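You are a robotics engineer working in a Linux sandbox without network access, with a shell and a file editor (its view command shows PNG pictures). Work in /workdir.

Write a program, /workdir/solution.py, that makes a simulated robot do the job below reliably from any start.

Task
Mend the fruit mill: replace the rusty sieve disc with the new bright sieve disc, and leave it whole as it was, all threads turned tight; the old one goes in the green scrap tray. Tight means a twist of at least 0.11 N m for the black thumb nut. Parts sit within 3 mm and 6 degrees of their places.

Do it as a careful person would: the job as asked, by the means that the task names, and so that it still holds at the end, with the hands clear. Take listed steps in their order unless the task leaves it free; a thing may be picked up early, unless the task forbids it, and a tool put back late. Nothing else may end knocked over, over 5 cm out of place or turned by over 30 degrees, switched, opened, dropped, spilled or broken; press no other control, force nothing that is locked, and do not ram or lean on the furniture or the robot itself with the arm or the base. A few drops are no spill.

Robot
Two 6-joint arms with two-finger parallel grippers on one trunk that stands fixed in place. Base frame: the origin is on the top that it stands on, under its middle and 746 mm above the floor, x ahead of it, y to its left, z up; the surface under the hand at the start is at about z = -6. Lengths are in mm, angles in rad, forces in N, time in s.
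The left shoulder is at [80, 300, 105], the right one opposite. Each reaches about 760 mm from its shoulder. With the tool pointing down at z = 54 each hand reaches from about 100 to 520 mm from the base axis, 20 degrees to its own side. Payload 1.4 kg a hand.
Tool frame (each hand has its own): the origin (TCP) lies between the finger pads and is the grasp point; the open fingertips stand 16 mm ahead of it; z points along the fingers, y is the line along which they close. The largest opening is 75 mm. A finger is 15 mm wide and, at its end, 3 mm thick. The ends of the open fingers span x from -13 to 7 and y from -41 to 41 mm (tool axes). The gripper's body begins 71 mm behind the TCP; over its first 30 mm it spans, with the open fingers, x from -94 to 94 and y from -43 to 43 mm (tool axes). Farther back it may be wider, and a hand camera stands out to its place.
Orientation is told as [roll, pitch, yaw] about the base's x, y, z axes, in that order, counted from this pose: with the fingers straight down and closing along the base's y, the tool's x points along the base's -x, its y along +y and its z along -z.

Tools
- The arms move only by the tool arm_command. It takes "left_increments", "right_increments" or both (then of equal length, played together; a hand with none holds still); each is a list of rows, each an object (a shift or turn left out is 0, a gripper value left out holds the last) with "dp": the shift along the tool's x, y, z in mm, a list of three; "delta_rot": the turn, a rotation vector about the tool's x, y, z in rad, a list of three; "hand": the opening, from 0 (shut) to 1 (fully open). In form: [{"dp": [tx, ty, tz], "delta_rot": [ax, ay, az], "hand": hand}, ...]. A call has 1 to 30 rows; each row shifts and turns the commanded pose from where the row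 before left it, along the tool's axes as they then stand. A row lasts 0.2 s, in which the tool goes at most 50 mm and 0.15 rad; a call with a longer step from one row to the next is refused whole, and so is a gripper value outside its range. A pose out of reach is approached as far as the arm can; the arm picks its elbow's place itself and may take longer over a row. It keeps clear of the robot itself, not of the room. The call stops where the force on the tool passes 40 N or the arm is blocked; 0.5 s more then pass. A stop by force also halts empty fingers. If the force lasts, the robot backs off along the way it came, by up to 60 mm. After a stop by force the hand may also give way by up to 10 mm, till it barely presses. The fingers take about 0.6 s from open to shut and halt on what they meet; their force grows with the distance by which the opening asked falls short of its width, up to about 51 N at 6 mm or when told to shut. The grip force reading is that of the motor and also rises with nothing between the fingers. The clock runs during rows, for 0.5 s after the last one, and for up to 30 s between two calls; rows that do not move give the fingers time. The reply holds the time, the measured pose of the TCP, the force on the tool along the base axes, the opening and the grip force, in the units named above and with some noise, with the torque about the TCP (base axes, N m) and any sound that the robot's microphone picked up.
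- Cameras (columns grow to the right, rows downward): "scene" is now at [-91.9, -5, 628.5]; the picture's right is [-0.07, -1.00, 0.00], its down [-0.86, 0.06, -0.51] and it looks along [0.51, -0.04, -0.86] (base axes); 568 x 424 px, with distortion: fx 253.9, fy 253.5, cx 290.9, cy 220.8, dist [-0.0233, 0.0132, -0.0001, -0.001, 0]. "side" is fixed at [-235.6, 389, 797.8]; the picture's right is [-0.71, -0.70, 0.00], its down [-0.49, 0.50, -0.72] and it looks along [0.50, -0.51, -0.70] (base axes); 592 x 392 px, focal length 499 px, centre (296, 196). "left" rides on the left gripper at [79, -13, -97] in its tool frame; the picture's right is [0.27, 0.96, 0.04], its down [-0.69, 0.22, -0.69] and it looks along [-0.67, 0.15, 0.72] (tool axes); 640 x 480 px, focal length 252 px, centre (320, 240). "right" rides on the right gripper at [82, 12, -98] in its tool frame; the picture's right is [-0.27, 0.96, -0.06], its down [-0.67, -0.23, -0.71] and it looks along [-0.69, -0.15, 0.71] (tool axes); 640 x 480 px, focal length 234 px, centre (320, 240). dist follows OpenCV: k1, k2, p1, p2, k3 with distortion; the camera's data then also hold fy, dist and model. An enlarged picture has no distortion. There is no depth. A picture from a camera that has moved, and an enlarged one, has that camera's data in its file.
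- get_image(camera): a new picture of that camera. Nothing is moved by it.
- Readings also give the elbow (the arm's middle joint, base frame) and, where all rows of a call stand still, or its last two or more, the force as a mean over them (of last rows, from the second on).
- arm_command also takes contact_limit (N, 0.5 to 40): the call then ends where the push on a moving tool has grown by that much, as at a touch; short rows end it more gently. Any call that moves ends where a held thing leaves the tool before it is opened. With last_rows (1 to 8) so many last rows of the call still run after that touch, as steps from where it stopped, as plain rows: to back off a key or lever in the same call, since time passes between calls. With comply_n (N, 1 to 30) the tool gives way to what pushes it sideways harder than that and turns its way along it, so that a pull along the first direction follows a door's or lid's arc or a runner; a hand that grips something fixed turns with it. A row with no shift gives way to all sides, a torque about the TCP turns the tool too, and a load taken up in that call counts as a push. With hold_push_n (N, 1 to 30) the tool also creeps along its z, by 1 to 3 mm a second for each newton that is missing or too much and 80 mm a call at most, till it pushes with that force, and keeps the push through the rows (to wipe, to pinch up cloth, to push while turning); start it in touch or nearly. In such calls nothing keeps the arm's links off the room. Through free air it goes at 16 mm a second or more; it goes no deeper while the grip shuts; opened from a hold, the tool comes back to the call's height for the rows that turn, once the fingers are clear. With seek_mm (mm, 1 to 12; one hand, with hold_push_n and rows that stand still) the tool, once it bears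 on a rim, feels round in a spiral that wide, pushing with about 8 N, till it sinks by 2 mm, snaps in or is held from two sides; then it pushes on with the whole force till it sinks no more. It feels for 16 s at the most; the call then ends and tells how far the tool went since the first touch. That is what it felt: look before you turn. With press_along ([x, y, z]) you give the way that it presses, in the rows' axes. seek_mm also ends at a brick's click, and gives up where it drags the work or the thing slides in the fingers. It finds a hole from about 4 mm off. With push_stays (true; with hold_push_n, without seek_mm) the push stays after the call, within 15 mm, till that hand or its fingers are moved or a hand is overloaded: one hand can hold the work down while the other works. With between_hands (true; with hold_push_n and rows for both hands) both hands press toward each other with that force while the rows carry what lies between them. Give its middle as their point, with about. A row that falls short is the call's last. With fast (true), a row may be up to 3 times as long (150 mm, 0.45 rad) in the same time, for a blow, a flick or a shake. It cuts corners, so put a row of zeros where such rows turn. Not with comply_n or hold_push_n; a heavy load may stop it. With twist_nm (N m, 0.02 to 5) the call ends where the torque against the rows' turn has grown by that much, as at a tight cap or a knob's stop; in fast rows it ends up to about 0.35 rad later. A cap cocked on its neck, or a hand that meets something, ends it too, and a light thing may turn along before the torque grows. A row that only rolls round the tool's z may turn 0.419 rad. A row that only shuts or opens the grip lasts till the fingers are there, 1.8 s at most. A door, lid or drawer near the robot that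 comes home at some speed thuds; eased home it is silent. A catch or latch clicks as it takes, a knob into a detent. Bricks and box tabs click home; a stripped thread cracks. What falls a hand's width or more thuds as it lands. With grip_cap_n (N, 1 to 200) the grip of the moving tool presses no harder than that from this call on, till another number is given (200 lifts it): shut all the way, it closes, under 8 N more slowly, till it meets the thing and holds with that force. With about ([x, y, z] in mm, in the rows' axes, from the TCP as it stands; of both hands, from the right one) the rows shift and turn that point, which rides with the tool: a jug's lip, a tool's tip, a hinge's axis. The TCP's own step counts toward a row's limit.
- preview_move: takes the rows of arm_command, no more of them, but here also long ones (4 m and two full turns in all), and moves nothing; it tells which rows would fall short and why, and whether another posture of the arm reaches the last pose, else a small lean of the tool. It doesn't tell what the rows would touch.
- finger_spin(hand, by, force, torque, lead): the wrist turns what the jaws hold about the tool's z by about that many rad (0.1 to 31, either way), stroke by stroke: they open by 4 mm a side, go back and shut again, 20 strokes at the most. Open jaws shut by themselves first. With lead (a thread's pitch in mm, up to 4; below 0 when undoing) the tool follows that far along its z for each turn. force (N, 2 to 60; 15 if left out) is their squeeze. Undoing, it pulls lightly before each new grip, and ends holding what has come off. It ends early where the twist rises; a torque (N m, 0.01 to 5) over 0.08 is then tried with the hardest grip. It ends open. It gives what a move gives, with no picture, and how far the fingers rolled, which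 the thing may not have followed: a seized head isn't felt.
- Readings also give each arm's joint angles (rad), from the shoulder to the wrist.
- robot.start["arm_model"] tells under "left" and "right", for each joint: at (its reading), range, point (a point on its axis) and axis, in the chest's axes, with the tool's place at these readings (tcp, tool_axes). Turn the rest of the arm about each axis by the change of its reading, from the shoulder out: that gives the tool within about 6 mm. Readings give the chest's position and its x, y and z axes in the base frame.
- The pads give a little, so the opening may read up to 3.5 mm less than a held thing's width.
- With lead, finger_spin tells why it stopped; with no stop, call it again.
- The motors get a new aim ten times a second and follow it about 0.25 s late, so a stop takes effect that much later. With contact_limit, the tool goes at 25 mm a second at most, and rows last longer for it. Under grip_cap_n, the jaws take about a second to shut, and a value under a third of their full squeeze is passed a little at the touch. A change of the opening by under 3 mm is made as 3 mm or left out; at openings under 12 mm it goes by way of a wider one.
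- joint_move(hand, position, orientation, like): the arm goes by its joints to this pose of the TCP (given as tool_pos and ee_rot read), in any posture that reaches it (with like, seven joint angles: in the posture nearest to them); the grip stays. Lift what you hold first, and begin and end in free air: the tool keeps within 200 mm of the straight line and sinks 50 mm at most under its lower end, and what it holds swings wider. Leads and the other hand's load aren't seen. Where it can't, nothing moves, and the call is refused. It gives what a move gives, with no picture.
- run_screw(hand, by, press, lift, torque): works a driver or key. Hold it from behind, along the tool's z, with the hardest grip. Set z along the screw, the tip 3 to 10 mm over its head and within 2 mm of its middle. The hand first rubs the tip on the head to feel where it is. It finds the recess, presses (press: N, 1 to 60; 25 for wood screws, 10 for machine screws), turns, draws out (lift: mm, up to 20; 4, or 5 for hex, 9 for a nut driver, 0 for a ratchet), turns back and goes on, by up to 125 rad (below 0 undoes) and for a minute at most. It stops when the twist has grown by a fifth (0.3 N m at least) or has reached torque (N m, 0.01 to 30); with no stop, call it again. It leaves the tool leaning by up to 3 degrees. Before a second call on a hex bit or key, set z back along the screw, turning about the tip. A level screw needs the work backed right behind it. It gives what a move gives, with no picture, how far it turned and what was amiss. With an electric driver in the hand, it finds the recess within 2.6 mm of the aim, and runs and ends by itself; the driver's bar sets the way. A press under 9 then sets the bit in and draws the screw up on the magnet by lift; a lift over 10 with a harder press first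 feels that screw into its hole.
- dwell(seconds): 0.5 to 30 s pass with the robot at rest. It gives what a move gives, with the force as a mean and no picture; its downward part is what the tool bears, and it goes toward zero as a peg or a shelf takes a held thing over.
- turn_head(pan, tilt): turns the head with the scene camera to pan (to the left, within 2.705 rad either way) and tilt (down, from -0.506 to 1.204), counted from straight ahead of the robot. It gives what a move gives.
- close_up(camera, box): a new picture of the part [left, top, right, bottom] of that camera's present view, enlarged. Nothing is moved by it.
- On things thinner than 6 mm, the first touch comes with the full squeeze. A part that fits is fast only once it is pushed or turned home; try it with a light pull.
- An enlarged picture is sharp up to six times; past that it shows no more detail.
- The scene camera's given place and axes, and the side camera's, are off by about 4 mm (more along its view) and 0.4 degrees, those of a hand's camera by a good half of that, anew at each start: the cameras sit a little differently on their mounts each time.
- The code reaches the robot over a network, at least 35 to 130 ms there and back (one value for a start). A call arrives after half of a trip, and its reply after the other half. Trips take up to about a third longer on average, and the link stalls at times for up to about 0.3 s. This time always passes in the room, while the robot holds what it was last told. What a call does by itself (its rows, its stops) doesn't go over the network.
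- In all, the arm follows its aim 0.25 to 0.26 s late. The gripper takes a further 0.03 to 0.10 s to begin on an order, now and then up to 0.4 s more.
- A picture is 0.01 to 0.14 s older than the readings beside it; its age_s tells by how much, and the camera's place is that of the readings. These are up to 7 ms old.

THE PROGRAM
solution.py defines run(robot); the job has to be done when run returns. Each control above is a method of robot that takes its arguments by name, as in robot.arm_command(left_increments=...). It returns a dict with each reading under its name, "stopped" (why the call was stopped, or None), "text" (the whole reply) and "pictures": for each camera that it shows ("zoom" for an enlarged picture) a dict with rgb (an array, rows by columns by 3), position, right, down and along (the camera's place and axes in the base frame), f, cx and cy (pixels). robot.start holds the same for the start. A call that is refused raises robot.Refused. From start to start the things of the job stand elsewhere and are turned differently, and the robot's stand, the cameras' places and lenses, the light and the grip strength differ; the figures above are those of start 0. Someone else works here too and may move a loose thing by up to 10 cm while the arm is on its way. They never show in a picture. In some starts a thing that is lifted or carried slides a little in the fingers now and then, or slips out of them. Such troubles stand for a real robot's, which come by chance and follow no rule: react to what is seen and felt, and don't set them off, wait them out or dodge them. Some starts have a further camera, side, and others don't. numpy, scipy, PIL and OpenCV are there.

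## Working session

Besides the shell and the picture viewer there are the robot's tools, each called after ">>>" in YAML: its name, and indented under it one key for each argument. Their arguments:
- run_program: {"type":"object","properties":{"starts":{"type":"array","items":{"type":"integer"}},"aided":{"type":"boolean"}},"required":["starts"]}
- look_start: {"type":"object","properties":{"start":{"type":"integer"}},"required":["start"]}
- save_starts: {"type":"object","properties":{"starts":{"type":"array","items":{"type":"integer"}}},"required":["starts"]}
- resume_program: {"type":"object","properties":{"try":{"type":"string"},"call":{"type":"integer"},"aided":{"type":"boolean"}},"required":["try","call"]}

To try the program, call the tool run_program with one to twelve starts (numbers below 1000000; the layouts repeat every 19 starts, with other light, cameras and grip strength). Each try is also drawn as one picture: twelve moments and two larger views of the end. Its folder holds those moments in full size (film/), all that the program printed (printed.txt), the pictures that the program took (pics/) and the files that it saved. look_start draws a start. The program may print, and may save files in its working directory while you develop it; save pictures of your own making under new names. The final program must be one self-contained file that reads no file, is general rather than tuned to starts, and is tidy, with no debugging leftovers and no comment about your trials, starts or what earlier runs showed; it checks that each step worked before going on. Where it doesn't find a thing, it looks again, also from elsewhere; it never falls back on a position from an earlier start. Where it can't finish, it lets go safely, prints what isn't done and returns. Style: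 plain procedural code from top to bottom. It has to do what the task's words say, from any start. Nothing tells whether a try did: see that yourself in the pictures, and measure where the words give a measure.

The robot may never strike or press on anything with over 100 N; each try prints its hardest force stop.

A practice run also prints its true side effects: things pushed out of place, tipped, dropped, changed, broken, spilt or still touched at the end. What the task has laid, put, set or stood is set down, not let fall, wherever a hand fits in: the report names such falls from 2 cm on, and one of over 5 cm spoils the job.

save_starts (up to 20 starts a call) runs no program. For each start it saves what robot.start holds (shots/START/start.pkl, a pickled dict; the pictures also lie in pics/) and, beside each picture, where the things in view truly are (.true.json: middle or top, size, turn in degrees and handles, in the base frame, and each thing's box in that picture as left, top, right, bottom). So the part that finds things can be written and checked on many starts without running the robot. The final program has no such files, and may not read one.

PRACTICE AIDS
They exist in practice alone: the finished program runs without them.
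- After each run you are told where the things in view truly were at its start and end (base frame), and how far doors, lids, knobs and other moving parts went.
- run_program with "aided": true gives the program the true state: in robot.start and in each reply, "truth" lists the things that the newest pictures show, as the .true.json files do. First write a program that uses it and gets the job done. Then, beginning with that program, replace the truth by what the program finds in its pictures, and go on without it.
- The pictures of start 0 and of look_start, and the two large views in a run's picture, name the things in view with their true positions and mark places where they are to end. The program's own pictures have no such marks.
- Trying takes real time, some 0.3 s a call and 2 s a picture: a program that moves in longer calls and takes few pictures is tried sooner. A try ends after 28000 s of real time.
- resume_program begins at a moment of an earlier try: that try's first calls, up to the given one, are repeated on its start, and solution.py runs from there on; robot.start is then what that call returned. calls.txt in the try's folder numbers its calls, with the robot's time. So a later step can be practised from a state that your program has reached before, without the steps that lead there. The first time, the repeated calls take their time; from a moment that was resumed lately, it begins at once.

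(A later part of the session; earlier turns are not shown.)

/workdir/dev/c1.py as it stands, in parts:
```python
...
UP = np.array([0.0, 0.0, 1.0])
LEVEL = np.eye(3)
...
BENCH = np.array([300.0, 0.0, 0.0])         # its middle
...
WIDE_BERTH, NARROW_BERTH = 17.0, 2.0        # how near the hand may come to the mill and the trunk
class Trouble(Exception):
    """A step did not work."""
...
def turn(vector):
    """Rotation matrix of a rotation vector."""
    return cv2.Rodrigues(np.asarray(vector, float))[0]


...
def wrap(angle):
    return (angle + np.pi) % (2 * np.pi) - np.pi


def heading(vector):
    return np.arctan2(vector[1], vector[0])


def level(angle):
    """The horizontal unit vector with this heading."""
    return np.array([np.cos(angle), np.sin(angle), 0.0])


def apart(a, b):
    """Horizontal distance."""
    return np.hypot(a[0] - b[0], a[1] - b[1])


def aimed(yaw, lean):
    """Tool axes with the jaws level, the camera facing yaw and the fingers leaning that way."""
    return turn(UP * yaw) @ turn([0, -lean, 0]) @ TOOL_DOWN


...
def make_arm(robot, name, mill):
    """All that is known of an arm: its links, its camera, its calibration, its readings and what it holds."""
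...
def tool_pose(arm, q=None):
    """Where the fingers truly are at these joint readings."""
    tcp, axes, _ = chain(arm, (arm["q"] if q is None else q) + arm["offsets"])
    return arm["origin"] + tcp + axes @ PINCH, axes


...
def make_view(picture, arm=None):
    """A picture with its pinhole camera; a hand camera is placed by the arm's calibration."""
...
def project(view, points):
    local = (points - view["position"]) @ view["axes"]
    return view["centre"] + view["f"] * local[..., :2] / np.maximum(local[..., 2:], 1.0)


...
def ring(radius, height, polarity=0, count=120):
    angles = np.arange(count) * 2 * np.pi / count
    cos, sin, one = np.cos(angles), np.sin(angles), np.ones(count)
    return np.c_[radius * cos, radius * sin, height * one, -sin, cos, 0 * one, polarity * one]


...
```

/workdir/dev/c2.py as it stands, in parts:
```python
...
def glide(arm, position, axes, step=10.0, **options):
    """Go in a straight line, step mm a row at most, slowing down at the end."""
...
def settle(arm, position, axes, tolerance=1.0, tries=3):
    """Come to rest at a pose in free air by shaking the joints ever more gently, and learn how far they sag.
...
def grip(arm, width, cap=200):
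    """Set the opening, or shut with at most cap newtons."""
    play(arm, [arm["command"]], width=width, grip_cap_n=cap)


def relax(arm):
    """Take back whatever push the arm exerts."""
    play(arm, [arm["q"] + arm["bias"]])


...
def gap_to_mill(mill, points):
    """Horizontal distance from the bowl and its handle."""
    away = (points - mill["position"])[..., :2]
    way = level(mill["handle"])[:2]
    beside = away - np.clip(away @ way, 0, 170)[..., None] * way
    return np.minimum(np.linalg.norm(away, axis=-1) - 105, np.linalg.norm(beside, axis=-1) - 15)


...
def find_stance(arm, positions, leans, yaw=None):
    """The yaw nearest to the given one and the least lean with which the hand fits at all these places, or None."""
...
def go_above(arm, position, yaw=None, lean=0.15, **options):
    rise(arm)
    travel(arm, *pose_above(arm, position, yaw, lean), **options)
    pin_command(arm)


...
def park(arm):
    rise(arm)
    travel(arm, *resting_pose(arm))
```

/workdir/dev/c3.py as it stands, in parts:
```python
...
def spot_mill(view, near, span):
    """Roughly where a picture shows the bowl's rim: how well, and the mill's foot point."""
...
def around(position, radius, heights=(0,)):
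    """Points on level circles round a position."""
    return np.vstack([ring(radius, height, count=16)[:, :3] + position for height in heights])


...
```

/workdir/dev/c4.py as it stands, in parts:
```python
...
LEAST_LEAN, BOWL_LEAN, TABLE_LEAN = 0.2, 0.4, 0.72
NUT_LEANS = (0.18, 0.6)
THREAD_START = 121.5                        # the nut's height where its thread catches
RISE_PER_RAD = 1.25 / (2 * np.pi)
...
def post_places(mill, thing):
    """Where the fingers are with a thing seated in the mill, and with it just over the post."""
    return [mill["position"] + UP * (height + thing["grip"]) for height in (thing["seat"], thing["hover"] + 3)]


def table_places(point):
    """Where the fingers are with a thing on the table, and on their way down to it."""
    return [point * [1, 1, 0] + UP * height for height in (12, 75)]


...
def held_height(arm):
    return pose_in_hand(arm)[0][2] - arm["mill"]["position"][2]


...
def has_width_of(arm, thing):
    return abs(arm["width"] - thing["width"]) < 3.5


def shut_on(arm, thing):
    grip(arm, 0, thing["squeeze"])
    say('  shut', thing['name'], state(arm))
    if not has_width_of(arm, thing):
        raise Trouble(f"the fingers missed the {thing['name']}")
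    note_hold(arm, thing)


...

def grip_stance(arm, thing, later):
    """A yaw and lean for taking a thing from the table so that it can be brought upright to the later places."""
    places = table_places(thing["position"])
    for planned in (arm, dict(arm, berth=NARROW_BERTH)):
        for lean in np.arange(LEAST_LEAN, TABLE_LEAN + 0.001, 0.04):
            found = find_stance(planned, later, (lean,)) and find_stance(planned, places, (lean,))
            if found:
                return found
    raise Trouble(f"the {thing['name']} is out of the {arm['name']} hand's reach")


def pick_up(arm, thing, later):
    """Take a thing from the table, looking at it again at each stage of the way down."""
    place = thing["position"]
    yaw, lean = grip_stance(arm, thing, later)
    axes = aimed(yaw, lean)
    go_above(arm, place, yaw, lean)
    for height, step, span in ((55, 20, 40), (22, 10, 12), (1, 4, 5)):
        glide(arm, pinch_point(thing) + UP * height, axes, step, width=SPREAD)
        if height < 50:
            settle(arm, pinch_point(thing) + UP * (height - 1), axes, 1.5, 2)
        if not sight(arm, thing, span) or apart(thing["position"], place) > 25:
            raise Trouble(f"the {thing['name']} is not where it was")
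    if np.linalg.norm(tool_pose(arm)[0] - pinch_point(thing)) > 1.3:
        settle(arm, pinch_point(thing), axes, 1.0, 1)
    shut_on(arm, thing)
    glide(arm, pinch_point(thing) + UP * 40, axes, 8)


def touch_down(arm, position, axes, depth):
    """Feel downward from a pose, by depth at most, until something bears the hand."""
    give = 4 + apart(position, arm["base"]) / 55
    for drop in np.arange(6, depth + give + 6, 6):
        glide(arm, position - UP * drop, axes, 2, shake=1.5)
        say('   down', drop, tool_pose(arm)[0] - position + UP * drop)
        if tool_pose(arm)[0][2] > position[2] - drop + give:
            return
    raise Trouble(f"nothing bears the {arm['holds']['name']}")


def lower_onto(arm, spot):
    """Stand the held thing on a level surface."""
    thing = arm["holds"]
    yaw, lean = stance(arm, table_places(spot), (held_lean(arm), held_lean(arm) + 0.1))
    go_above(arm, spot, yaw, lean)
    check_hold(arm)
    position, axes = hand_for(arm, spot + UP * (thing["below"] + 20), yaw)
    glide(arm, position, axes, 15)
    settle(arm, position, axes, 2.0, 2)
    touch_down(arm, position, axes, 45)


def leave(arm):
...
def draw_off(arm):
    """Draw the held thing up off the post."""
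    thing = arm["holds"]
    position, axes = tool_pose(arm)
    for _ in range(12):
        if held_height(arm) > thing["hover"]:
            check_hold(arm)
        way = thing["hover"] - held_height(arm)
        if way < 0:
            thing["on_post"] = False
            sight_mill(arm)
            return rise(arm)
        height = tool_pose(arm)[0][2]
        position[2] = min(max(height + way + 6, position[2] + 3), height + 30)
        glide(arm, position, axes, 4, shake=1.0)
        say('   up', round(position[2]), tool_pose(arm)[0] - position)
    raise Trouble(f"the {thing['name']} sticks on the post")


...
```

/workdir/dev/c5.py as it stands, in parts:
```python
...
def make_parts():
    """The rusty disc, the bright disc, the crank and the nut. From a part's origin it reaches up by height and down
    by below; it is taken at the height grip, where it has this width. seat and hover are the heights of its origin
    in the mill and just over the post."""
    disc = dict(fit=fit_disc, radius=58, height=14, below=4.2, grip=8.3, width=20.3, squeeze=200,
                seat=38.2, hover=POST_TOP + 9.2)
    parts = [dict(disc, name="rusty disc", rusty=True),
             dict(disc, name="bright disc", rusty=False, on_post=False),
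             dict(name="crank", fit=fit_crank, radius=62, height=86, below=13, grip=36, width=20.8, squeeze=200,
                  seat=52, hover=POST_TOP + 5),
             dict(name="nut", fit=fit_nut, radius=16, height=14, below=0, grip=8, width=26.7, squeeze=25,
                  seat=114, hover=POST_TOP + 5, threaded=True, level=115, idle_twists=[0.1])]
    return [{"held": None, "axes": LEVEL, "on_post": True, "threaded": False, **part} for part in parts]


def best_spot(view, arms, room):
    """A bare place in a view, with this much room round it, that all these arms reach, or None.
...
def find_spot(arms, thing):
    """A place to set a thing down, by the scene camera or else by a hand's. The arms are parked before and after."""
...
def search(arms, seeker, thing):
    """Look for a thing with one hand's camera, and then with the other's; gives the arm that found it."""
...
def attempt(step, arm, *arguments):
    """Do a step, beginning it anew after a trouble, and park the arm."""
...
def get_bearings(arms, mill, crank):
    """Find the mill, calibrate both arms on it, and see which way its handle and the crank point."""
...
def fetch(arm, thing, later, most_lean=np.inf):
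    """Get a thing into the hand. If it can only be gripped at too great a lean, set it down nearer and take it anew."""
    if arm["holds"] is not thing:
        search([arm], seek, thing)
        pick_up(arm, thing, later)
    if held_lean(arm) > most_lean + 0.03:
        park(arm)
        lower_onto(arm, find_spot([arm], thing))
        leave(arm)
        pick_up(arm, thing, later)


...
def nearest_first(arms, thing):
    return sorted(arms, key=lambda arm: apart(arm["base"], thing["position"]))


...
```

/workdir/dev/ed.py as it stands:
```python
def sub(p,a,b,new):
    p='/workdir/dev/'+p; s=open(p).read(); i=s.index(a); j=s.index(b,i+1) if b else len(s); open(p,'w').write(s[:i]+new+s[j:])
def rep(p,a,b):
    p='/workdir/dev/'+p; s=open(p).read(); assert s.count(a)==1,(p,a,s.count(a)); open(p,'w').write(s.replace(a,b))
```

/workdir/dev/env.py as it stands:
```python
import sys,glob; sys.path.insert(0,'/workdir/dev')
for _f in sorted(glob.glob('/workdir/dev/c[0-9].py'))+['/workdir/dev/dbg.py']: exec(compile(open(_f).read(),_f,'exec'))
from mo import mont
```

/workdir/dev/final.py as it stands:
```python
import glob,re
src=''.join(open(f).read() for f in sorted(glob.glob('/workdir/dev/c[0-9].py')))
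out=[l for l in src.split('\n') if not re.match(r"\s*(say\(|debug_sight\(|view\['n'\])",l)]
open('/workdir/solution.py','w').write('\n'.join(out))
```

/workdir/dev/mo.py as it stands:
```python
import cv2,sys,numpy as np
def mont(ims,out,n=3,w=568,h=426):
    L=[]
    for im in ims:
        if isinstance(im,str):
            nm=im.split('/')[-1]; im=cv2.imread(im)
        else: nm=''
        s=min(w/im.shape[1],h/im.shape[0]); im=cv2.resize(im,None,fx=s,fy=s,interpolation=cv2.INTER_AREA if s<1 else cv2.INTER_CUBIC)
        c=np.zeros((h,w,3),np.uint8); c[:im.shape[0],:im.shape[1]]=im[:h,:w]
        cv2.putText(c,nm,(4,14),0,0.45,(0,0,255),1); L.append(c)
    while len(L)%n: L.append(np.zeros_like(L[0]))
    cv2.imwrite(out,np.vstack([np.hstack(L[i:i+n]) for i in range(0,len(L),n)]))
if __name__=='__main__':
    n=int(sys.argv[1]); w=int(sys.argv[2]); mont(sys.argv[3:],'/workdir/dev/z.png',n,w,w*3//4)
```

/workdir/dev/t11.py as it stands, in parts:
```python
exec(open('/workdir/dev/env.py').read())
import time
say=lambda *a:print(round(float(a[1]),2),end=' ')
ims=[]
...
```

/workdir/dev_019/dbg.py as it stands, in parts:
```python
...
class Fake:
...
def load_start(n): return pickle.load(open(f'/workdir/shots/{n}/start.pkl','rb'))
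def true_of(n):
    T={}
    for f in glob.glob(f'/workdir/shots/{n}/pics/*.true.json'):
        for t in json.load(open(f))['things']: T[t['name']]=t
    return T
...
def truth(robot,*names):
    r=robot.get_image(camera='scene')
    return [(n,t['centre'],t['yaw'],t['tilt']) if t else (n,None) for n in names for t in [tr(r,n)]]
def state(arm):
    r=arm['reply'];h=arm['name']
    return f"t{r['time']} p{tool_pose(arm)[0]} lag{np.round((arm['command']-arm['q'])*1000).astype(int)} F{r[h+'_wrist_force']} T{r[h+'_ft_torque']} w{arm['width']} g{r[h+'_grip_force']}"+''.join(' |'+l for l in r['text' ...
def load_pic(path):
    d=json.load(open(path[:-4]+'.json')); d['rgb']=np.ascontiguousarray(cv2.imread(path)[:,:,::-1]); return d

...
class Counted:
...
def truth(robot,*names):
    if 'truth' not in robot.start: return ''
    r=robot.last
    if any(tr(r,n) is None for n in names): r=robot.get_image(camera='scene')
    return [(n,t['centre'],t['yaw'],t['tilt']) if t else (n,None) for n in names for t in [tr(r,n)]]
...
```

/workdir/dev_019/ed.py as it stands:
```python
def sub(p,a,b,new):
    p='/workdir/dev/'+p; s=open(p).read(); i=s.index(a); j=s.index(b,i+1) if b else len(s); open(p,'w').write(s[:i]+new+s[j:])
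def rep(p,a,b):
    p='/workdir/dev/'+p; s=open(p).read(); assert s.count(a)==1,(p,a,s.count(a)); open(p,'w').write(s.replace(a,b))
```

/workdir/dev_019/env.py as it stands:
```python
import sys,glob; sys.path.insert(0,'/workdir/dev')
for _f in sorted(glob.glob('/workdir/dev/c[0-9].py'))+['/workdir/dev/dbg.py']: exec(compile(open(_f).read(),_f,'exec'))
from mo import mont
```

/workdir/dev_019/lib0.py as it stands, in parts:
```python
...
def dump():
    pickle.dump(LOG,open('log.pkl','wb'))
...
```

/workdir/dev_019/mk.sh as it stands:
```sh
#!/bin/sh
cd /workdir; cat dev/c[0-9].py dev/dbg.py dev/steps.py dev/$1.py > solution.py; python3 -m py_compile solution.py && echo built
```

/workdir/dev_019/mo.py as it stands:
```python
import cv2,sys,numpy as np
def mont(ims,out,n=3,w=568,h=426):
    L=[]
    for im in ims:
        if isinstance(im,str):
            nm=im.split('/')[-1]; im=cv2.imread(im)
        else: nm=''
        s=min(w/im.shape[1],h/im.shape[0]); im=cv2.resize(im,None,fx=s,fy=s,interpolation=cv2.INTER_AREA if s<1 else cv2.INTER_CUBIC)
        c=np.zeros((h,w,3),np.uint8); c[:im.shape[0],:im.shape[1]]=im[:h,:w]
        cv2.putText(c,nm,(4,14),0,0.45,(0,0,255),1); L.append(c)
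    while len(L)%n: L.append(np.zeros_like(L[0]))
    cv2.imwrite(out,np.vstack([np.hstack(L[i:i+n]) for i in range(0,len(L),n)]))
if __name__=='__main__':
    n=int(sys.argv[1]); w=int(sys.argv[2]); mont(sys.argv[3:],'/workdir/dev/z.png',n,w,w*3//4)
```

View /workdir/dev/z.png

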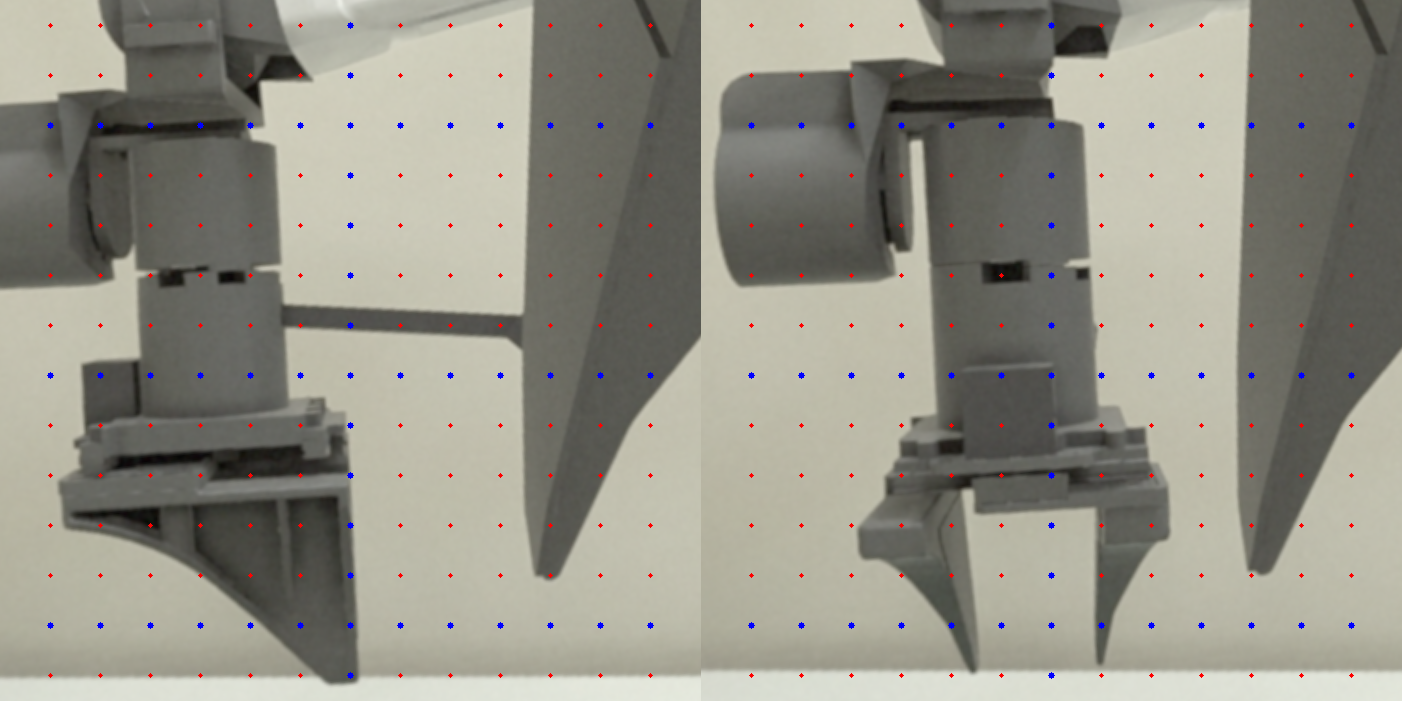

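```bash
cd /workdir && python3 dev/final.py; cat dev/t26.py; cat dev/t22.py; cat runs/028_start1017/printed.txt | head; ls runs/028_start1017/film; nproc
```

```text
exec(open('/workdir/dev/env.py').read())
import re
say=lambda *a:None
ims=[]
for d in sorted(glob.glob('/workdir/runs/02[15]_*'),key=lambda d:int(d.split('start')[1])%19):
    n=int(d.split('start')[1])%19
    s=load_start(n); T=true_of(n)
    f=sorted(glob.glob(d+'/pics/*_scene.png'))[1]; p=load_pic(f)
    for key in('position','right','down','along'): p[key]=np.array(p[key])
    v=make_view(p); sc,c=spot_mill(v,BENCH,400)
    mill=dict(position=c,handle=np.radians(T['steel fruit mill']['yaw'])+np.pi)
    arms=[make_arm(Fake(s),h,mill) for h in('left','right')]
    a=best_spot(v,arms,70)
    cv2.fillConvexPoly(v['image'],cv2.convexHull(project(v,around(a,58)).astype(np.int32)),(0,0,255))
    turner=nearest_first(arms,mill)[0]; b=best_spot(v,[turner],36); nut=make_parts()[3]
    def gap(p):
        g=[gap_to_mill(mill,p)+12,np.hypot(p[0],p[1])-50]+[apart(p,x['base'])-70 for x in arms]+[p[0]+60]
        for k in('green scrap tray','sieve board','fruit mill leaflet'):
            if k in T:
                x=T[k]; d=np.abs((p-x['centre'])@turn(UP*np.radians(x['yaw'])))[:2]-np.array(x['size'][:2])/2; g.append(np.linalg.norm(np.maximum(d,0)))
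        return min(g)
    ok=0;B=[]
    for k in range(16):
        q=b+level(k*np.pi/8)*(60,90)[k%2]
        if gap(q)<26: continue
        nut['position']=q
        try: grip_stance(turner,nut,post_places(mill,nut)); assert q[1]>-530; ok+=1
        except (Trouble,AssertionError): B.append(q[:2].round().tolist())
    print(n,turner['name'],a[:2],b[:2],ok,B)
exec(open('/workdir/dev/env.py').read())
say=lambda *a:None
from multiprocessing import Pool
def job(n):
    s=load_start(n); T=true_of(n); v=make_view(s['pictures']['scene'])
    sc,c=spot_mill(v,BENCH,400)
    mill=dict(position=c,handle=np.radians(T['steel fruit mill']['yaw'])+np.pi)
    arms=[make_arm(Fake(s),h,mill) for h in('left','right')]
    rusty,bright,crank,nut=make_parts()
    turner=nearest_first(arms,mill)[0]
    a=best_spot(v,arms,70); b=best_spot(v,[turner],36)
    def gap(p,skip=()):
        g=[gap_to_mill(mill,p)+12,np.hypot(p[0],p[1])-50]+[apart(p,x['base'])-70 for x in arms]+[p[0]+60]
        for k in('green scrap tray','sieve board','fruit mill leaflet'):
            if k in T and k not in skip:
                x=T[k]; d=np.abs((p-x['centre'])@turn(UP*np.radians(x['yaw'])))[:2]-np.array(x['size'][:2])/2; g.append(np.linalg.norm(np.maximum(d,0)))
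        return min(g)
    out=[n]
    for arm,thing,p,later,skip in ((arms[0],bright,np.array(T['bright sieve disc']['centre']),table_places(a),('sieve board',)),(arms[1],bright,a,post_places(mill,bright),()),(turner,nut,b,post_places(mill,nut),())):
        ok=bad=0; B=[]
        for k in range(16):
            q=p+level(k*np.pi/8)*(60,90)[k%2]
            if gap(q,skip)<thing['radius']: continue
            thing['position']=q
            try: grip_stance(arm,thing,later); ok+=1
            except Trouble: bad+=1; B.append(q[:2].round().tolist())
        out+=[p[:2].tolist(),ok,bad,B,'|']
    return out
with Pool(4) as P:
    for o in P.imap(job,map(int,sys.argv[1:])): print(*o)
Trouble: the bright disc is not where it was.
Trouble: the bright disc is out of the right hand's reach.
Trouble: the bright disc is out of the right hand's reach.
Trouble: the bright disc is out of the right hand's reach.
Trouble: the bright disc is out of the right hand's reach.
Trouble: the bright disc is out of the right hand's reach.
Giving up: six tries have failed. Not done: bright disc into the mill, crank back on, nut back on and tight.
00_0s.png
01_21s.png
02_53s.png
03_75s.png
04_101s.png
05_141s.png
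06_182s.png
07_256s.png
08_323s.png
09_406s.png
10_533s.png
11_564s.png
2
```

View /workdir/runs/028_start1017/film.png

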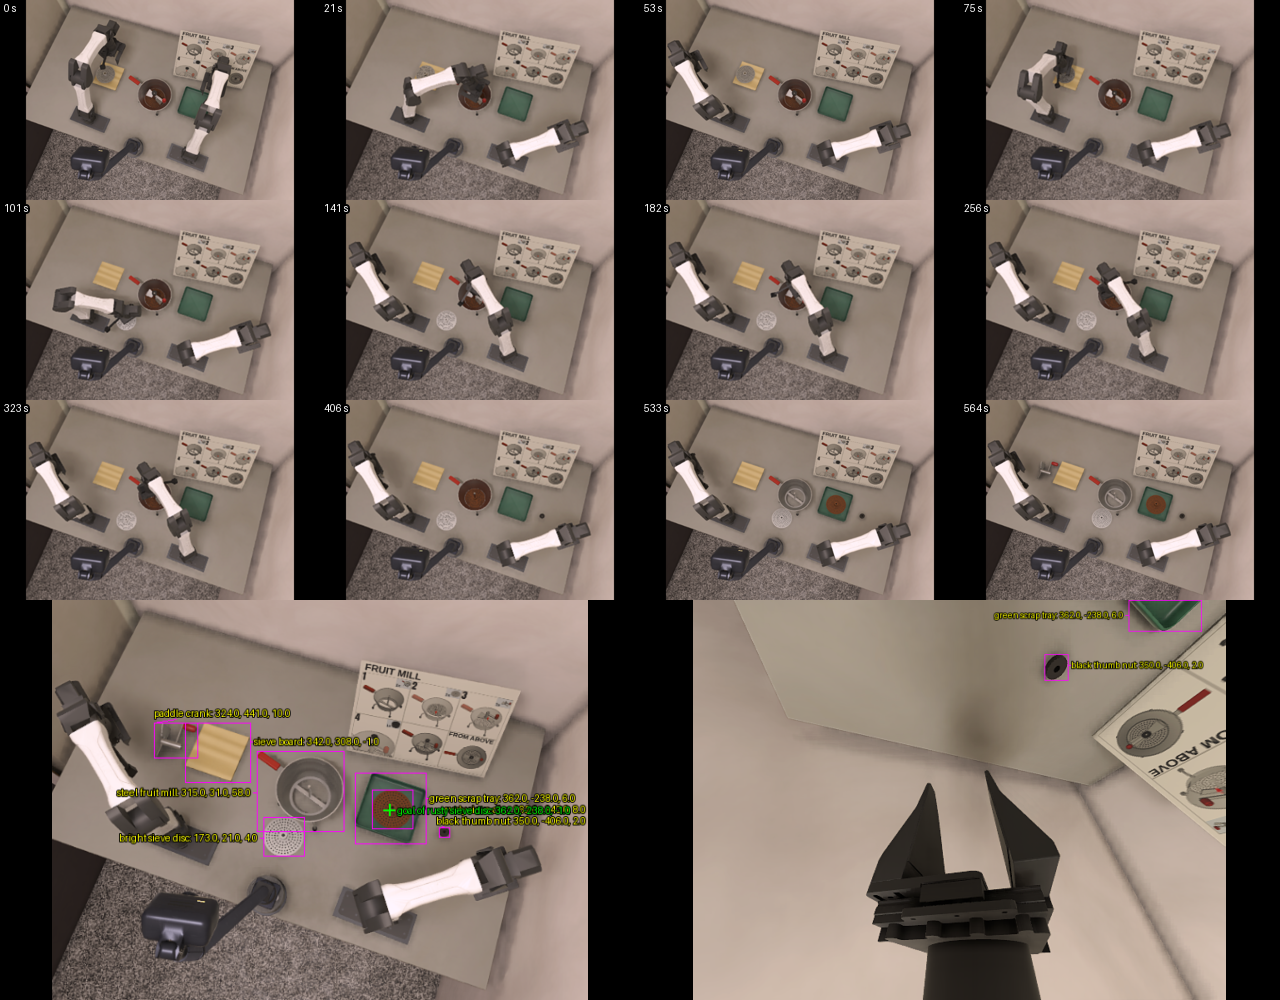

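```bash
cd /workdir && grep -h "^spot" runs/02[158]_*/out.txt 2>/dev/null | head -3; cat > dev/t30.py <<'E'
exec(open('/workdir/dev/env.py').read())
say=lambda *a:None
W={}
for d in sorted(glob.glob('/workdir/runs/02[158]_*')):
    n=int(d.split('start')[1])%19
    if n in W: continue
    s=load_start(n); T=true_of(n)
    f=sorted(glob.glob(d+'/pics/*_scene.png'))[1]; p=load_pic(f)
    for key in('position','right','down','along'): p[key]=np.array(p[key])
    v=make_view(p); sc,c=spot_mill(v,BENCH,400)
    mill=dict(position=c,handle=np.radians(T['steel fruit mill']['yaw'])+np.pi)
    arms=[make_arm(Fake(s),h,mill) for h in('left','right')]
    a=best_spot(v,arms,70)
    cv2.fillConvexPoly(v['image'],cv2.convexHull(project(v,around(a,58)).astype(np.int32)),(0,0,255))
    turner=nearest_first(arms,mill)[0]; b=best_spot(v,[turner],36)
    W[n]=(mill,a,b,turner['name'])
for n in sorted(W):
    mill,a,b,t=W[n]; print(n,'mill',mill['position'][:2],round(np.degrees(wrap(mill['handle']))),'handover',a[:2],round(apart(a,mill['position'])),t,b[:2],round(apart(b,mill['position'])))
pickle.dump(W,open('dev/W.pkl','wb'))
E
time python3 dev/t30.py
```

```text
spots [436.  56.   0.] [ 380. -424.    0.] right
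spots [140.  96.   0.] [140. -40.   0.] right
spots [396.   0.   0.] [ 332. -176.    0.] right
0 mill [ 352. -144.] 129 handover [148.   0.] 250 right [ 284. -416.] 280
1 mill [242.   4.] 64 handover [468.  16.] 226 left [460. 256.] 333
2 mill [272. -42.] 106 handover [132.  88.] 191 right [ 380. -240.] 226
3 mill [260.  38.] 22 handover [ 124. -104.] 197 left [332. 456.] 424
4 mill [306.  26.] 63 handover [140. -88.] 201 left [132.  40.] 175
5 mill [308. -28.] 85 handover [140.  88.] 204 right [124. -32.] 184
6 mill [314.  44.] 146 handover [140. -72.] 209 left [372. 304.] 266
7 mill [254. -42.] 132 handover [444.  48.] 210 right [ 348. -416.] 386
8 mill [316. -64.] 121 handover [148.  16.] 186 right [ 348. -424.] 361
9 mill [242.  50.] 110 handover [124. -96.] 188 left [372. 280.] 264
10 mill [304.  -4.] 74 handover [140.  96.] 192 right [ 356. -400.] 399
11 mill [182. -26.] 87 handover [388.   0.] 208 right [ 348. -192.] 235
12 mill [238. -30.] 90 handover [108. 104.] 187 right [ 388. -400.] 399
13 mill [262. -32.] 99 handover [132.  96.] 182 right [ 332. -448.] 422
14 mill [214. -16.] 96 handover [412.  56.] 211 right [ 356. -392.] 402
15 mill [360. -54.] 122 handover [172.   0.] 196 right [132. 120.] 287
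16 mill [328. -32.] 91 handover [148.  80.] 212 right [132. -48.] 197
17 mill [284.  46.] 66 handover [132. -88.] 203 left [332. 408.] 365
18 mill [308. -36.] 67 handover [132.  80.] 211 right [124. -48.] 184
real	0m4.069s
user	0m4.090s
sys	0m0.255s
```

```bash
cd /workdir && cat > dev/t31.py <<'E'
exec(open('/workdir/dev/env.py').read())
say=lambda *a:None
from multiprocessing import Pool
W=pickle.load(open('dev/W.pkl','rb'))
def job(n):
    s=load_start(n); T=true_of(n); mill,a,b,t=W[n]
    arms=[make_arm(Fake(s),h,mill) for h in('left','right')]
    rusty,bright,crank,nut=make_parts(); turner=arms[t=='right']
    def gap(p):
        g=[apart(p,mill['position'])-68,np.hypot(p[0],p[1])-50]+[apart(p,x['base'])-50 for x in arms]+[p[0]+60]
        for k in('green scrap tray','sieve board','fruit mill leaflet'):
            if k in T:
                x=T[k]; d=np.abs((p-x['centre'])@turn(UP*np.radians(x['yaw'])))[:2]-np.array(x['size'][:2])/2; g.append(np.linalg.norm(np.maximum(d,0)))
        return min(g)
    out=[n]; tot=[]
    for arm,thing,p in ((arms[1],bright,a),(turner,nut,b)):
        ok=dr=0; B=[]; later=post_places(mill,thing)
        for k in range(16):
            q=p+level(k*np.pi/8)*(60,90)[k%2]
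            if gap(q)<thing['radius']: continue
            thing['position']=q
            try:
                if not grip_stance(arm,*((q,) if 'plan_drag' in globals() else (thing,)),later): raise Trouble
                ok+=1
            except Trouble:
                if 'plan_drag' in globals() and plan_drag(arm,thing,later): dr+=1
                else: B.append((*q[:2].round().astype(int).tolist(),round(apart(q,mill['position']))))
        out+=[ok,dr,B,'|']; tot+=[ok,dr,len(B)]
    return out,tot
with Pool(2) as P:
    S=0
    for o,t in P.imap(job,range(19)): print(*o,flush=True); S=S+np.array(t)
print(S)
E
time timeout 570 python3 dev/t31.py
```

```text
0 8 0 [(208, 0, 204), (231, -34, 163)] | 13 0 [] |
1 12 0 [] | 14 0 [] |
2 7 0 [(192, 88, 153), (215, 122, 174), (174, 46, 131)] | 8 0 [(346, -157, 136)] |
3 5 0 [(166, -62, 137), (90, -187, 282), (124, -164, 244)] | 13 0 [] |
4 9 0 [(174, -5, 135), (106, -171, 281)] | 11 0 [(192, 40, 115), (215, 74, 103), (174, -2, 135), (215, 6, 93)] |
5 11 0 [(174, 5, 138)] | 12 0 [(184, -32, 124), (207, 2, 105), (207, -66, 108)] |
6 9 0 [(106, -155, 288)] | 14 0 [] |
7 12 0 [] | 14 0 [] |
8 6 0 [(208, 16, 134), (231, 50, 142), (190, 58, 175), (182, 99, 211), (182, -67, 134), (190, -26, 131)] | 13 0 [] |
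9 8 0 [(166, -54, 128), (90, -179, 275)] | 15 0 [] |
10 11 0 [(174, 13, 131), (182, 54, 135)] | 14 0 [] |
11 14 0 [(305, 34, 137)] | 12 0 [] |
12 9 0 [(191, 138, 175), (150, 62, 127)] | 11 0 [] |
13 8 0 [(192, 96, 146), (215, 130, 169)] | 13 0 [] |
14 13 0 [] | 14 0 [] |
15 11 0 [(232, 0, 139), (255, 34, 137)] | 16 0 [] |
16 14 0 [] | 12 0 [(192, -48, 137), (215, -14, 114), (215, -82, 124)] |
17 10 0 [(166, -5, 128), (98, -171, 286)] | 12 0 [] |
18 11 0 [] | 12 0 [(184, -48, 125), (207, -14, 103), (207, -82, 111)] |
[188   0  31 243   0  14]
real	0m15.209s
user	0m26.720s
sys	0m0.133s
```

```bash
cd /workdir && cat > /tmp/p.py <<'E'
exec(open('/workdir/dev/ed.py').read())
sub('c4.py','def grip_stance(','def pick_up(','''def grip_stance(arm, thing, later):
    """A yaw and lean for lifting a thing off the table and bringing it upright to the later places, or None."""
    if gap_to_mill(arm["mill"], thing["position"]) < thing["radius"]:
        return None
    places = table_places(thing["position"])
    for planned in (arm, dict(arm, berth=NARROW_BERTH)):
        for lean in np.arange(LEAST_LEAN, TABLE_LEAN + 0.001, 0.04):
            found = find_stance(planned, later, (lean,)) and find_stance(planned, places, (lean,))
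            if found:
                return found
    return None


''')
rep('c4.py','''    yaw, lean = grip_stance(arm, thing, later)
    axes = aimed(yaw, lean)
    go_above(arm, place, yaw, lean)
''','''    found = grip_stance(arm, thing, later)
    if found is None:
        raise Trouble(f"the {thing['name']} cannot be gripped where it lies")
    axes = aimed(*found)
    go_above(arm, place, *found)
''')
rep('c4.py','''    raise Trouble(f"nothing bears the {arm['holds']['name']}")
''','''    raise Trouble(f"nothing bears the {arm['name']} hand")


def plan_drag(arm, thing, later):
    """Where to touch a thing, where to draw that point so that the thing can be gripped, and the stance for both.
    The way back to the bare spot where it lay before is preferred."""
    position = thing["position"]
    ways = sorted(ring(1, 0, count=16)[:, :3], key=lambda way: apart(position + way, thing["spot"]))
    for length in (35, 60, 85):
        for way in ways:
            touch = position + way * (thing["radius"] - 15)
            goal = touch + way * (length + 15)
            found = find_stance(dict(arm, berth=NARROW_BERTH), table_places(touch) + table_places(goal), DRAG_LEANS)
            if found and grip_stance(arm, dict(thing, position=position + way * length), later):
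                return touch, goal, found
    raise Trouble(f"the {thing['name']} is out of the {arm['name']} hand's reach")


def drag_clear(arm, thing, later):
    """Draw a thing over the table, with the fingertips near its edge, to where it can be gripped."""
    touch, goal, found = plan_drag(arm, thing, later)
    above, axes = touch + UP * 25, aimed(*found)
    say('drag', thing['position'], touch, goal, found)
    go_above(arm, touch, *found, width=14)
    glide(arm, above, axes, 15)
    settle(arm, above, axes, 2.0, 2)
    touch_down(arm, above, axes, 35)
    glide(arm, tool_pose(arm)[0] + goal - touch, axes, 4, force=-UP * 6)
    say('  dragged', state(arm), truth(arm['robot'], 'bright', 'steel'))
    relax(arm)
''')
rep('c4.py','NUT_LEANS = (0.18, 0.6)\n','NUT_LEANS, DRAG_LEANS = (0.18, 0.6), (0.1, 0.66)\n')
rep('c4.py','''    touch_down(arm, position, axes, 45)
''','''    touch_down(arm, position, axes, 45)
    thing["spot"] = spot
''')
rep('c5.py','''{"held": None, "axes": LEVEL, "on_post": True, "threaded": False, **part}''','''{"held": None, "axes": LEVEL, "spot": BENCH, "on_post": True, "threaded": False, **part}''')
rep('c5.py','''        search([arm], seek, thing)
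        pick_up(arm, thing, later)
''','''        search([arm], seek, thing)
        if not grip_stance(arm, thing, later):
            drag_clear(arm, thing, later)
            search([arm], seek, thing)
        pick_up(arm, thing, later)
''')
sub('t31.py','            try:\n','        out+=','''            thing['spot']=p
            if grip_stance(arm,thing,later): ok+=1; continue
            try:
                t0=time.time(); t,g,f=plan_drag(arm,thing,later); dr+=1
                if len(sys.argv)>1: print('  ',n,thing['name'],q[:2].round(),round(apart(q,mill['position'])),'len',round(apart(t,g)),'off',round(np.degrees(wrap(heading(g-t)-heading(p-q)))),'endgap',round(gap(q+g-t)-thing['radius']),np.round(f,2),round(time.time()-t0,1))
            except Trouble: B.append((*q[:2].round().astype(int).tolist(),round(apart(q,mill['position']))))
''')
rep('t31.py','from multi','import time\nfrom multi')
E
python3 /tmp/p.py; time timeout 570 python3 dev/t31.py v
```

```text
0 7 3 [] | 13 0 [] |
1 10 2 [] | 14 0 [] |
2 5 4 [(215, 122, 174)] | 8 0 [(346, -157, 136)] |
3 3 5 [] | 13 0 [] |
4 7 4 [] | 11 0 [(192, 40, 115), (215, 74, 103), (174, -2, 135), (215, 6, 93)] |
5 9 3 [] | 12 0 [(184, -32, 124), (207, 2, 105), (207, -66, 108)] |
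6 6 4 [] | 14 0 [] |
7 9 3 [] | 14 0 [] |
8 6 6 [] | 13 0 [] |
9 6 4 [] | 15 0 [] |
10 9 4 [] | 14 0 [] |
11 13 2 [] | 12 0 [] |
12 7 4 [] | 11 0 [] |
13 6 4 [] | 13 0 [] |
14 10 3 [] | 14 0 [] |
15 7 6 [] | 16 0 [] |
16 12 2 [] | 12 0 [(192, -48, 137), (215, -14, 114), (215, -82, 124)] |
17 8 4 [] | 12 0 [] |
18 9 2 [] | 12 0 [(184, -48, 125), (207, -14, 103), (207, -82, 111)] |
   1 bright disc [385.  50.] 150 len 50 off 0 endgap 65 [1.14 0.34] 0.1
   1 bright disc [385. -18.] 145 len 50 off 0 endgap 47 [0.89 0.3 ] 0.1
   5 bright disc [200.  88.] 158 len 50 off 0 endgap 66 [1.33 0.1 ] 0.0
   5 bright disc [174.   5.] 138 len 50 off 22 endgap 37 [1.32 0.1 ] 0.0
   5 bright disc [182.  46.] 146 len 50 off 0 endgap 60 [1.33 0.1 ] 0.0
   8 bright disc [208.  16.] 134 len 50 off 0 endgap 51 [1.45 0.14] 0.0
   8 bright disc [231.  50.] 142 len 75 off 0 endgap 50 [1.2  0.66] 0.2
   8 bright disc [190.  58.] 175 len 50 off 0 endgap 49 [1.47 0.1 ] 0.0
   8 bright disc [182.  99.] 211 len 50 off -45 endgap 50 [1.36 0.1 ] 0.0
   8 bright disc [182. -67.] 134 len 50 off 45 endgap 36 [1.25 0.1 ] 0.0
   8 bright disc [190. -26.] 131 len 50 off 22 endgap 36 [1.27 0.1 ] 0.0
   9 bright disc [184. -96.] 157 len 50 off 0 endgap 56 [0.59 0.34] 0.0
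   9 bright disc [166. -54.] 128 len 75 off 0 endgap 48 [-0.17  0.1 ] 0.3
   9 bright disc [124. -36.] 146 len 50 off 0 endgap 43 [2.29 0.14] 0.0
   9 bright disc [  90. -179.] 275 len 50 off 0 endgap 64 [0.49 0.26] 0.0
   10 bright disc [200.  96.] 144 len 50 off 0 endgap 58 [1.33 0.1 ] 0.0
   10 bright disc [223. 130.] 157 len 50 off 0 endgap 46 [1.28 0.1 ] 0.0
   10 bright disc [174.  13.] 131 len 50 off 45 endgap 24 [1.35 0.1 ] 0.0
   10 bright disc [182.  54.] 135 len 50 off 0 endgap 56 [1.34 0.1 ] 0.0
   11 bright disc [305.  34.] 137 len 50 off 23 endgap 57 [1.26 0.18] 0.0
   11 bright disc [328.   0.] 148 len 50 off 0 endgap 72 [0.97 0.14] 0.0
   12 bright disc [168. 104.] 151 len 50 off 0 endgap 49 [1.41 0.1 ] 0.0
   12 bright disc [191. 138.] 175 len 50 off 0 endgap 50 [1.36 0.1 ] 0.0
   12 bright disc [108.  44.] 150 len 50 off 0 endgap 35 [1.45 0.1 ] 0.0
   12 bright disc [150.  62.] 127 len 75 off 0 endgap 42 [1.42 0.1 ] 0.2
   13 bright disc [192.  96.] 146 len 50 off 0 endgap 49 [1.35 0.1 ] 0.0
   13 bright disc [215. 130.] 169 len 75 off 0 endgap 51 [1.5 0.1] 0.2
   13 bright disc [174. 138.] 192 len 50 off 0 endgap 57 [1.37 0.1 ] 0.0
   13 bright disc [132.  36.] 147 len 50 off 0 endgap 50 [1.38 0.1 ] 0.0
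   14 bright disc [329.  90.] 157 len 50 off 0 endgap 57 [1.48 0.26] 0.1
   14 bright disc [352.  56.] 156 len 50 off 0 endgap 53 [1.22 0.34] 0.1
   14 bright disc [370.  14.] 158 len 50 off 0 endgap 45 [1.19 0.38] 0.2
   0 bright disc [208.   0.] 204 len 50 off -22 endgap 11 [1.24 0.1 ] 0.0
   0 bright disc [190. -42.] 191 len 50 off 0 endgap 34 [1.24 0.1 ] 0.0
   0 bright disc [231. -34.] 163 len 75 off 23 endgap 52 [1.72 0.1 ] 0.3
   2 bright disc [192.  88.] 153 len 50 off 0 endgap 58 [1.35 0.1 ] 0.0
   2 bright disc [174. 130.] 198 len 50 off 0 endgap 60 [1.36 0.1 ] 0.0
   2 bright disc [132.  28.] 157 len 50 off 0 endgap 45 [1.38 0.1 ] 0.0
   2 bright disc [174.  46.] 131 len 50 off 0 endgap 53 [1.35 0.1 ] 0.0
   3 bright disc [ 184. -104.] 161 len 50 off 0 endgap 46 [0.58 0.26] 0.0
   3 bright disc [166. -62.] 137 len 50 off 0 endgap 54 [0.42 0.3 ] 0.0
   3 bright disc [124. -44.] 159 len 50 off 0 endgap 48 [2.48 0.1 ] 0.0
   3 bright disc [  90. -187.] 282 len 75 off 0 endgap 41 [2.68 0.1 ] 0.3
   3 bright disc [ 124. -164.] 244 len 50 off 0 endgap 42 [2.23 0.1 ] 0.0
   4 bright disc [200. -88.] 156 len 50 off 0 endgap 64 [0.74 0.26] 0.0
   4 bright disc [182. -46.] 143 len 50 off 0 endgap 60 [0.58 0.3 ] 0.0
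   4 bright disc [174.  -5.] 135 len 50 off -22 endgap 37 [1.06 0.3 ] 0.1
   4 bright disc [ 106. -171.] 281 len 50 off 0 endgap 69 [0.42 0.14] 0.0
   6 bright disc [200. -72.] 163 len 50 off 0 endgap 58 [1.17 0.1 ] 0.0
   6 bright disc [182. -30.] 151 len 50 off 0 endgap 53 [0.8  0.18] 0.0
   6 bright disc [174.  11.] 143 len 50 off 0 endgap 51 [1.42 0.1 ] 0.0
   6 bright disc [ 106. -155.] 288 len 50 off 0 endgap 58 [0.65 0.1 ] 0.0
   7 bright disc [384.  48.] 158 len 50 off 0 endgap 49 [1.36 0.46] 0.4
   7 bright disc [402.   6.] 155 len 50 off 0 endgap 42 [1.13 0.46] 0.3
   7 bright disc [410. -35.] 156 len 50 off 0 endgap 28 [1.09 0.34] 0.1
   15 bright disc [232.   0.] 139 len 50 off 0 endgap 60 [1.16 0.1 ] 0.0
   15 bright disc [255.  34.] 137 len 75 off 0 endgap 58 [1.12 0.34] 0.2
   15 bright disc [214.  42.] 175 len 50 off 0 endgap 65 [1.19 0.1 ] 0.0
   15 bright disc [206.  83.] 206 len 50 off 0 endgap 69 [1.21 0.1 ] 0.0
   15 bright disc [206. -83.] 156 len 50 off 0 endgap 48 [1.1 0.1] 0.0
   15 bright disc [214. -42.] 146 len 50 off 0 endgap 61 [1.16 0.1 ] 0.0
   16 bright disc [182.  -3.] 148 len 50 off 0 endgap 55 [1.27 0.1 ] 0.0
   16 bright disc [190.  38.] 154 len 50 off 0 endgap 63 [1.31 0.1 ] 0.0
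   17 bright disc [192. -88.] 163 len 50 off 0 endgap 59 [0.97 0.22] 0.0
   17 bright disc [174. -46.] 143 len 50 off 0 endgap 53 [2.21 0.1 ] 0.1
   17 bright disc [166.  -5.] 128 len 50 off -45 endgap 15 [1.54 0.1 ] 0.1
   17 bright disc [  98. -171.] 286 len 50 off 0 endgap 63 [0.46 0.1 ] 0.0
   18 bright disc [166.  -3.] 145 len 50 off 0 endgap 45 [1.31 0.1 ] 0.0
   18 bright disc [174.  38.] 152 len 50 off 0 endgap 49 [1.35 0.1 ] 0.0
[149  69   1 243   0  14]
real	0m19.753s
user	0m36.741s
sys	0m0.134s
```

```bash
cd /workdir && cat > /tmp/p.py <<'E'
exec(open('/workdir/dev/ed.py').read())
rep('c4.py','''def shut_on(arm, thing):
    grip(arm, 0, thing["squeeze"])
''','''def shut_on(arm, thing):
    """Shut just far enough for the full squeeze, so that fingers which lose the thing do not clamp the post."""
    grip(arm, thing["width"] - 7, thing["squeeze"])
''')
rep('c4.py','''    """Draw the held thing up off the post."""
    thing = arm["holds"]
    position, axes = tool_pose(arm)
    for _ in range(12):
        if held_height(arm) > thing["hover"]:
''','''    """Draw the held thing up off the post, in pulls too short to lift the mill."""
    thing = arm["holds"]
    position, axes = tool_pose(arm)
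    for _ in range(24):
        if held_height(arm) > thing["hover"] or not has_width_of(arm, thing):
''')
rep('c4.py','height + 30)','height + 22)')
E
python3 /tmp/p.py
cat > dev/t32.py <<'E'
exec(open('/workdir/dev/env.py').read())
import os
G=[]
for n in sorted(map(int,os.listdir('shots'))):
    T=true_of(n)
    if 'bright sieve disc' not in T: continue
    mill=dict(position=np.array(T['black thumb nut']['centre']),handle=np.radians(T['steel fruit mill']['yaw'])+np.pi)
    G.append((round(gap_to_mill(mill,np.array(T['bright sieve disc']['centre']))),n))
print(sorted(G)[:12],len(G))
E
python3 dev/t32.py
cat > dev/e20.py <<'E'
def shove(arm,disc,to):
    search([arm],seek,disc)
    d=(to-disc['position'])*[1,1,0]; touch=disc['position']-d/np.linalg.norm(d)*43
    found=find_stance(dict(arm,berth=2),table_places(touch)+table_places(touch+d),DRAG_LEANS)
    above,axes=touch+UP*25,aimed(*found)
    go_above(arm,touch,*found,width=30); glide(arm,above,axes,15); settle(arm,above,axes,2.0,2); touch_down(arm,above,axes,35)
    glide(arm,tool_pose(arm)[0]+d*1.1,axes,4,force=-UP*6); relax(arm); park(arm)
    say('SHOVED to',to,truth(arm['robot'],'bright','steel'))
def run(robot):
    robot=Counted(robot)
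    mill = dict(name="mill", position=BENCH, handle=0.0, lost=False)
    arms = [make_arm(robot, name, mill) for name in ("left", "right")]
    rusty, bright, crank, nut = make_parts()
    get_bearings(arms, mill, crank); holder,worker=arms
    bright["position"] = holder["base"] + [270, 0, 0]
    handover = find_spot(arms, bright)
    attempt(move_to_spot, search([holder, worker], seek, bright), bright, handover)
    b=heading(handover-mill['position'])
    for to in (mill['position']+level(b+0.25)*136,mill['position']+level(b-0.3)*145):
        shove(worker,bright,to)
        attempt(fetch,worker,bright,post_places(mill,bright),BOWL_LEAN)
        say('FETCHED',truth(robot,'bright','steel'))
        attempt(move_to_spot,worker,bright,handover)
E
dev/mk.sh e20
```

```text
[(105, 17), (105, 36), (105, 207), (105, 226), (105, 245), (133, 4), (133, 23), (133, 213), (133, 232), (133, 251), (141, 5), (141, 24)] 99
built
```

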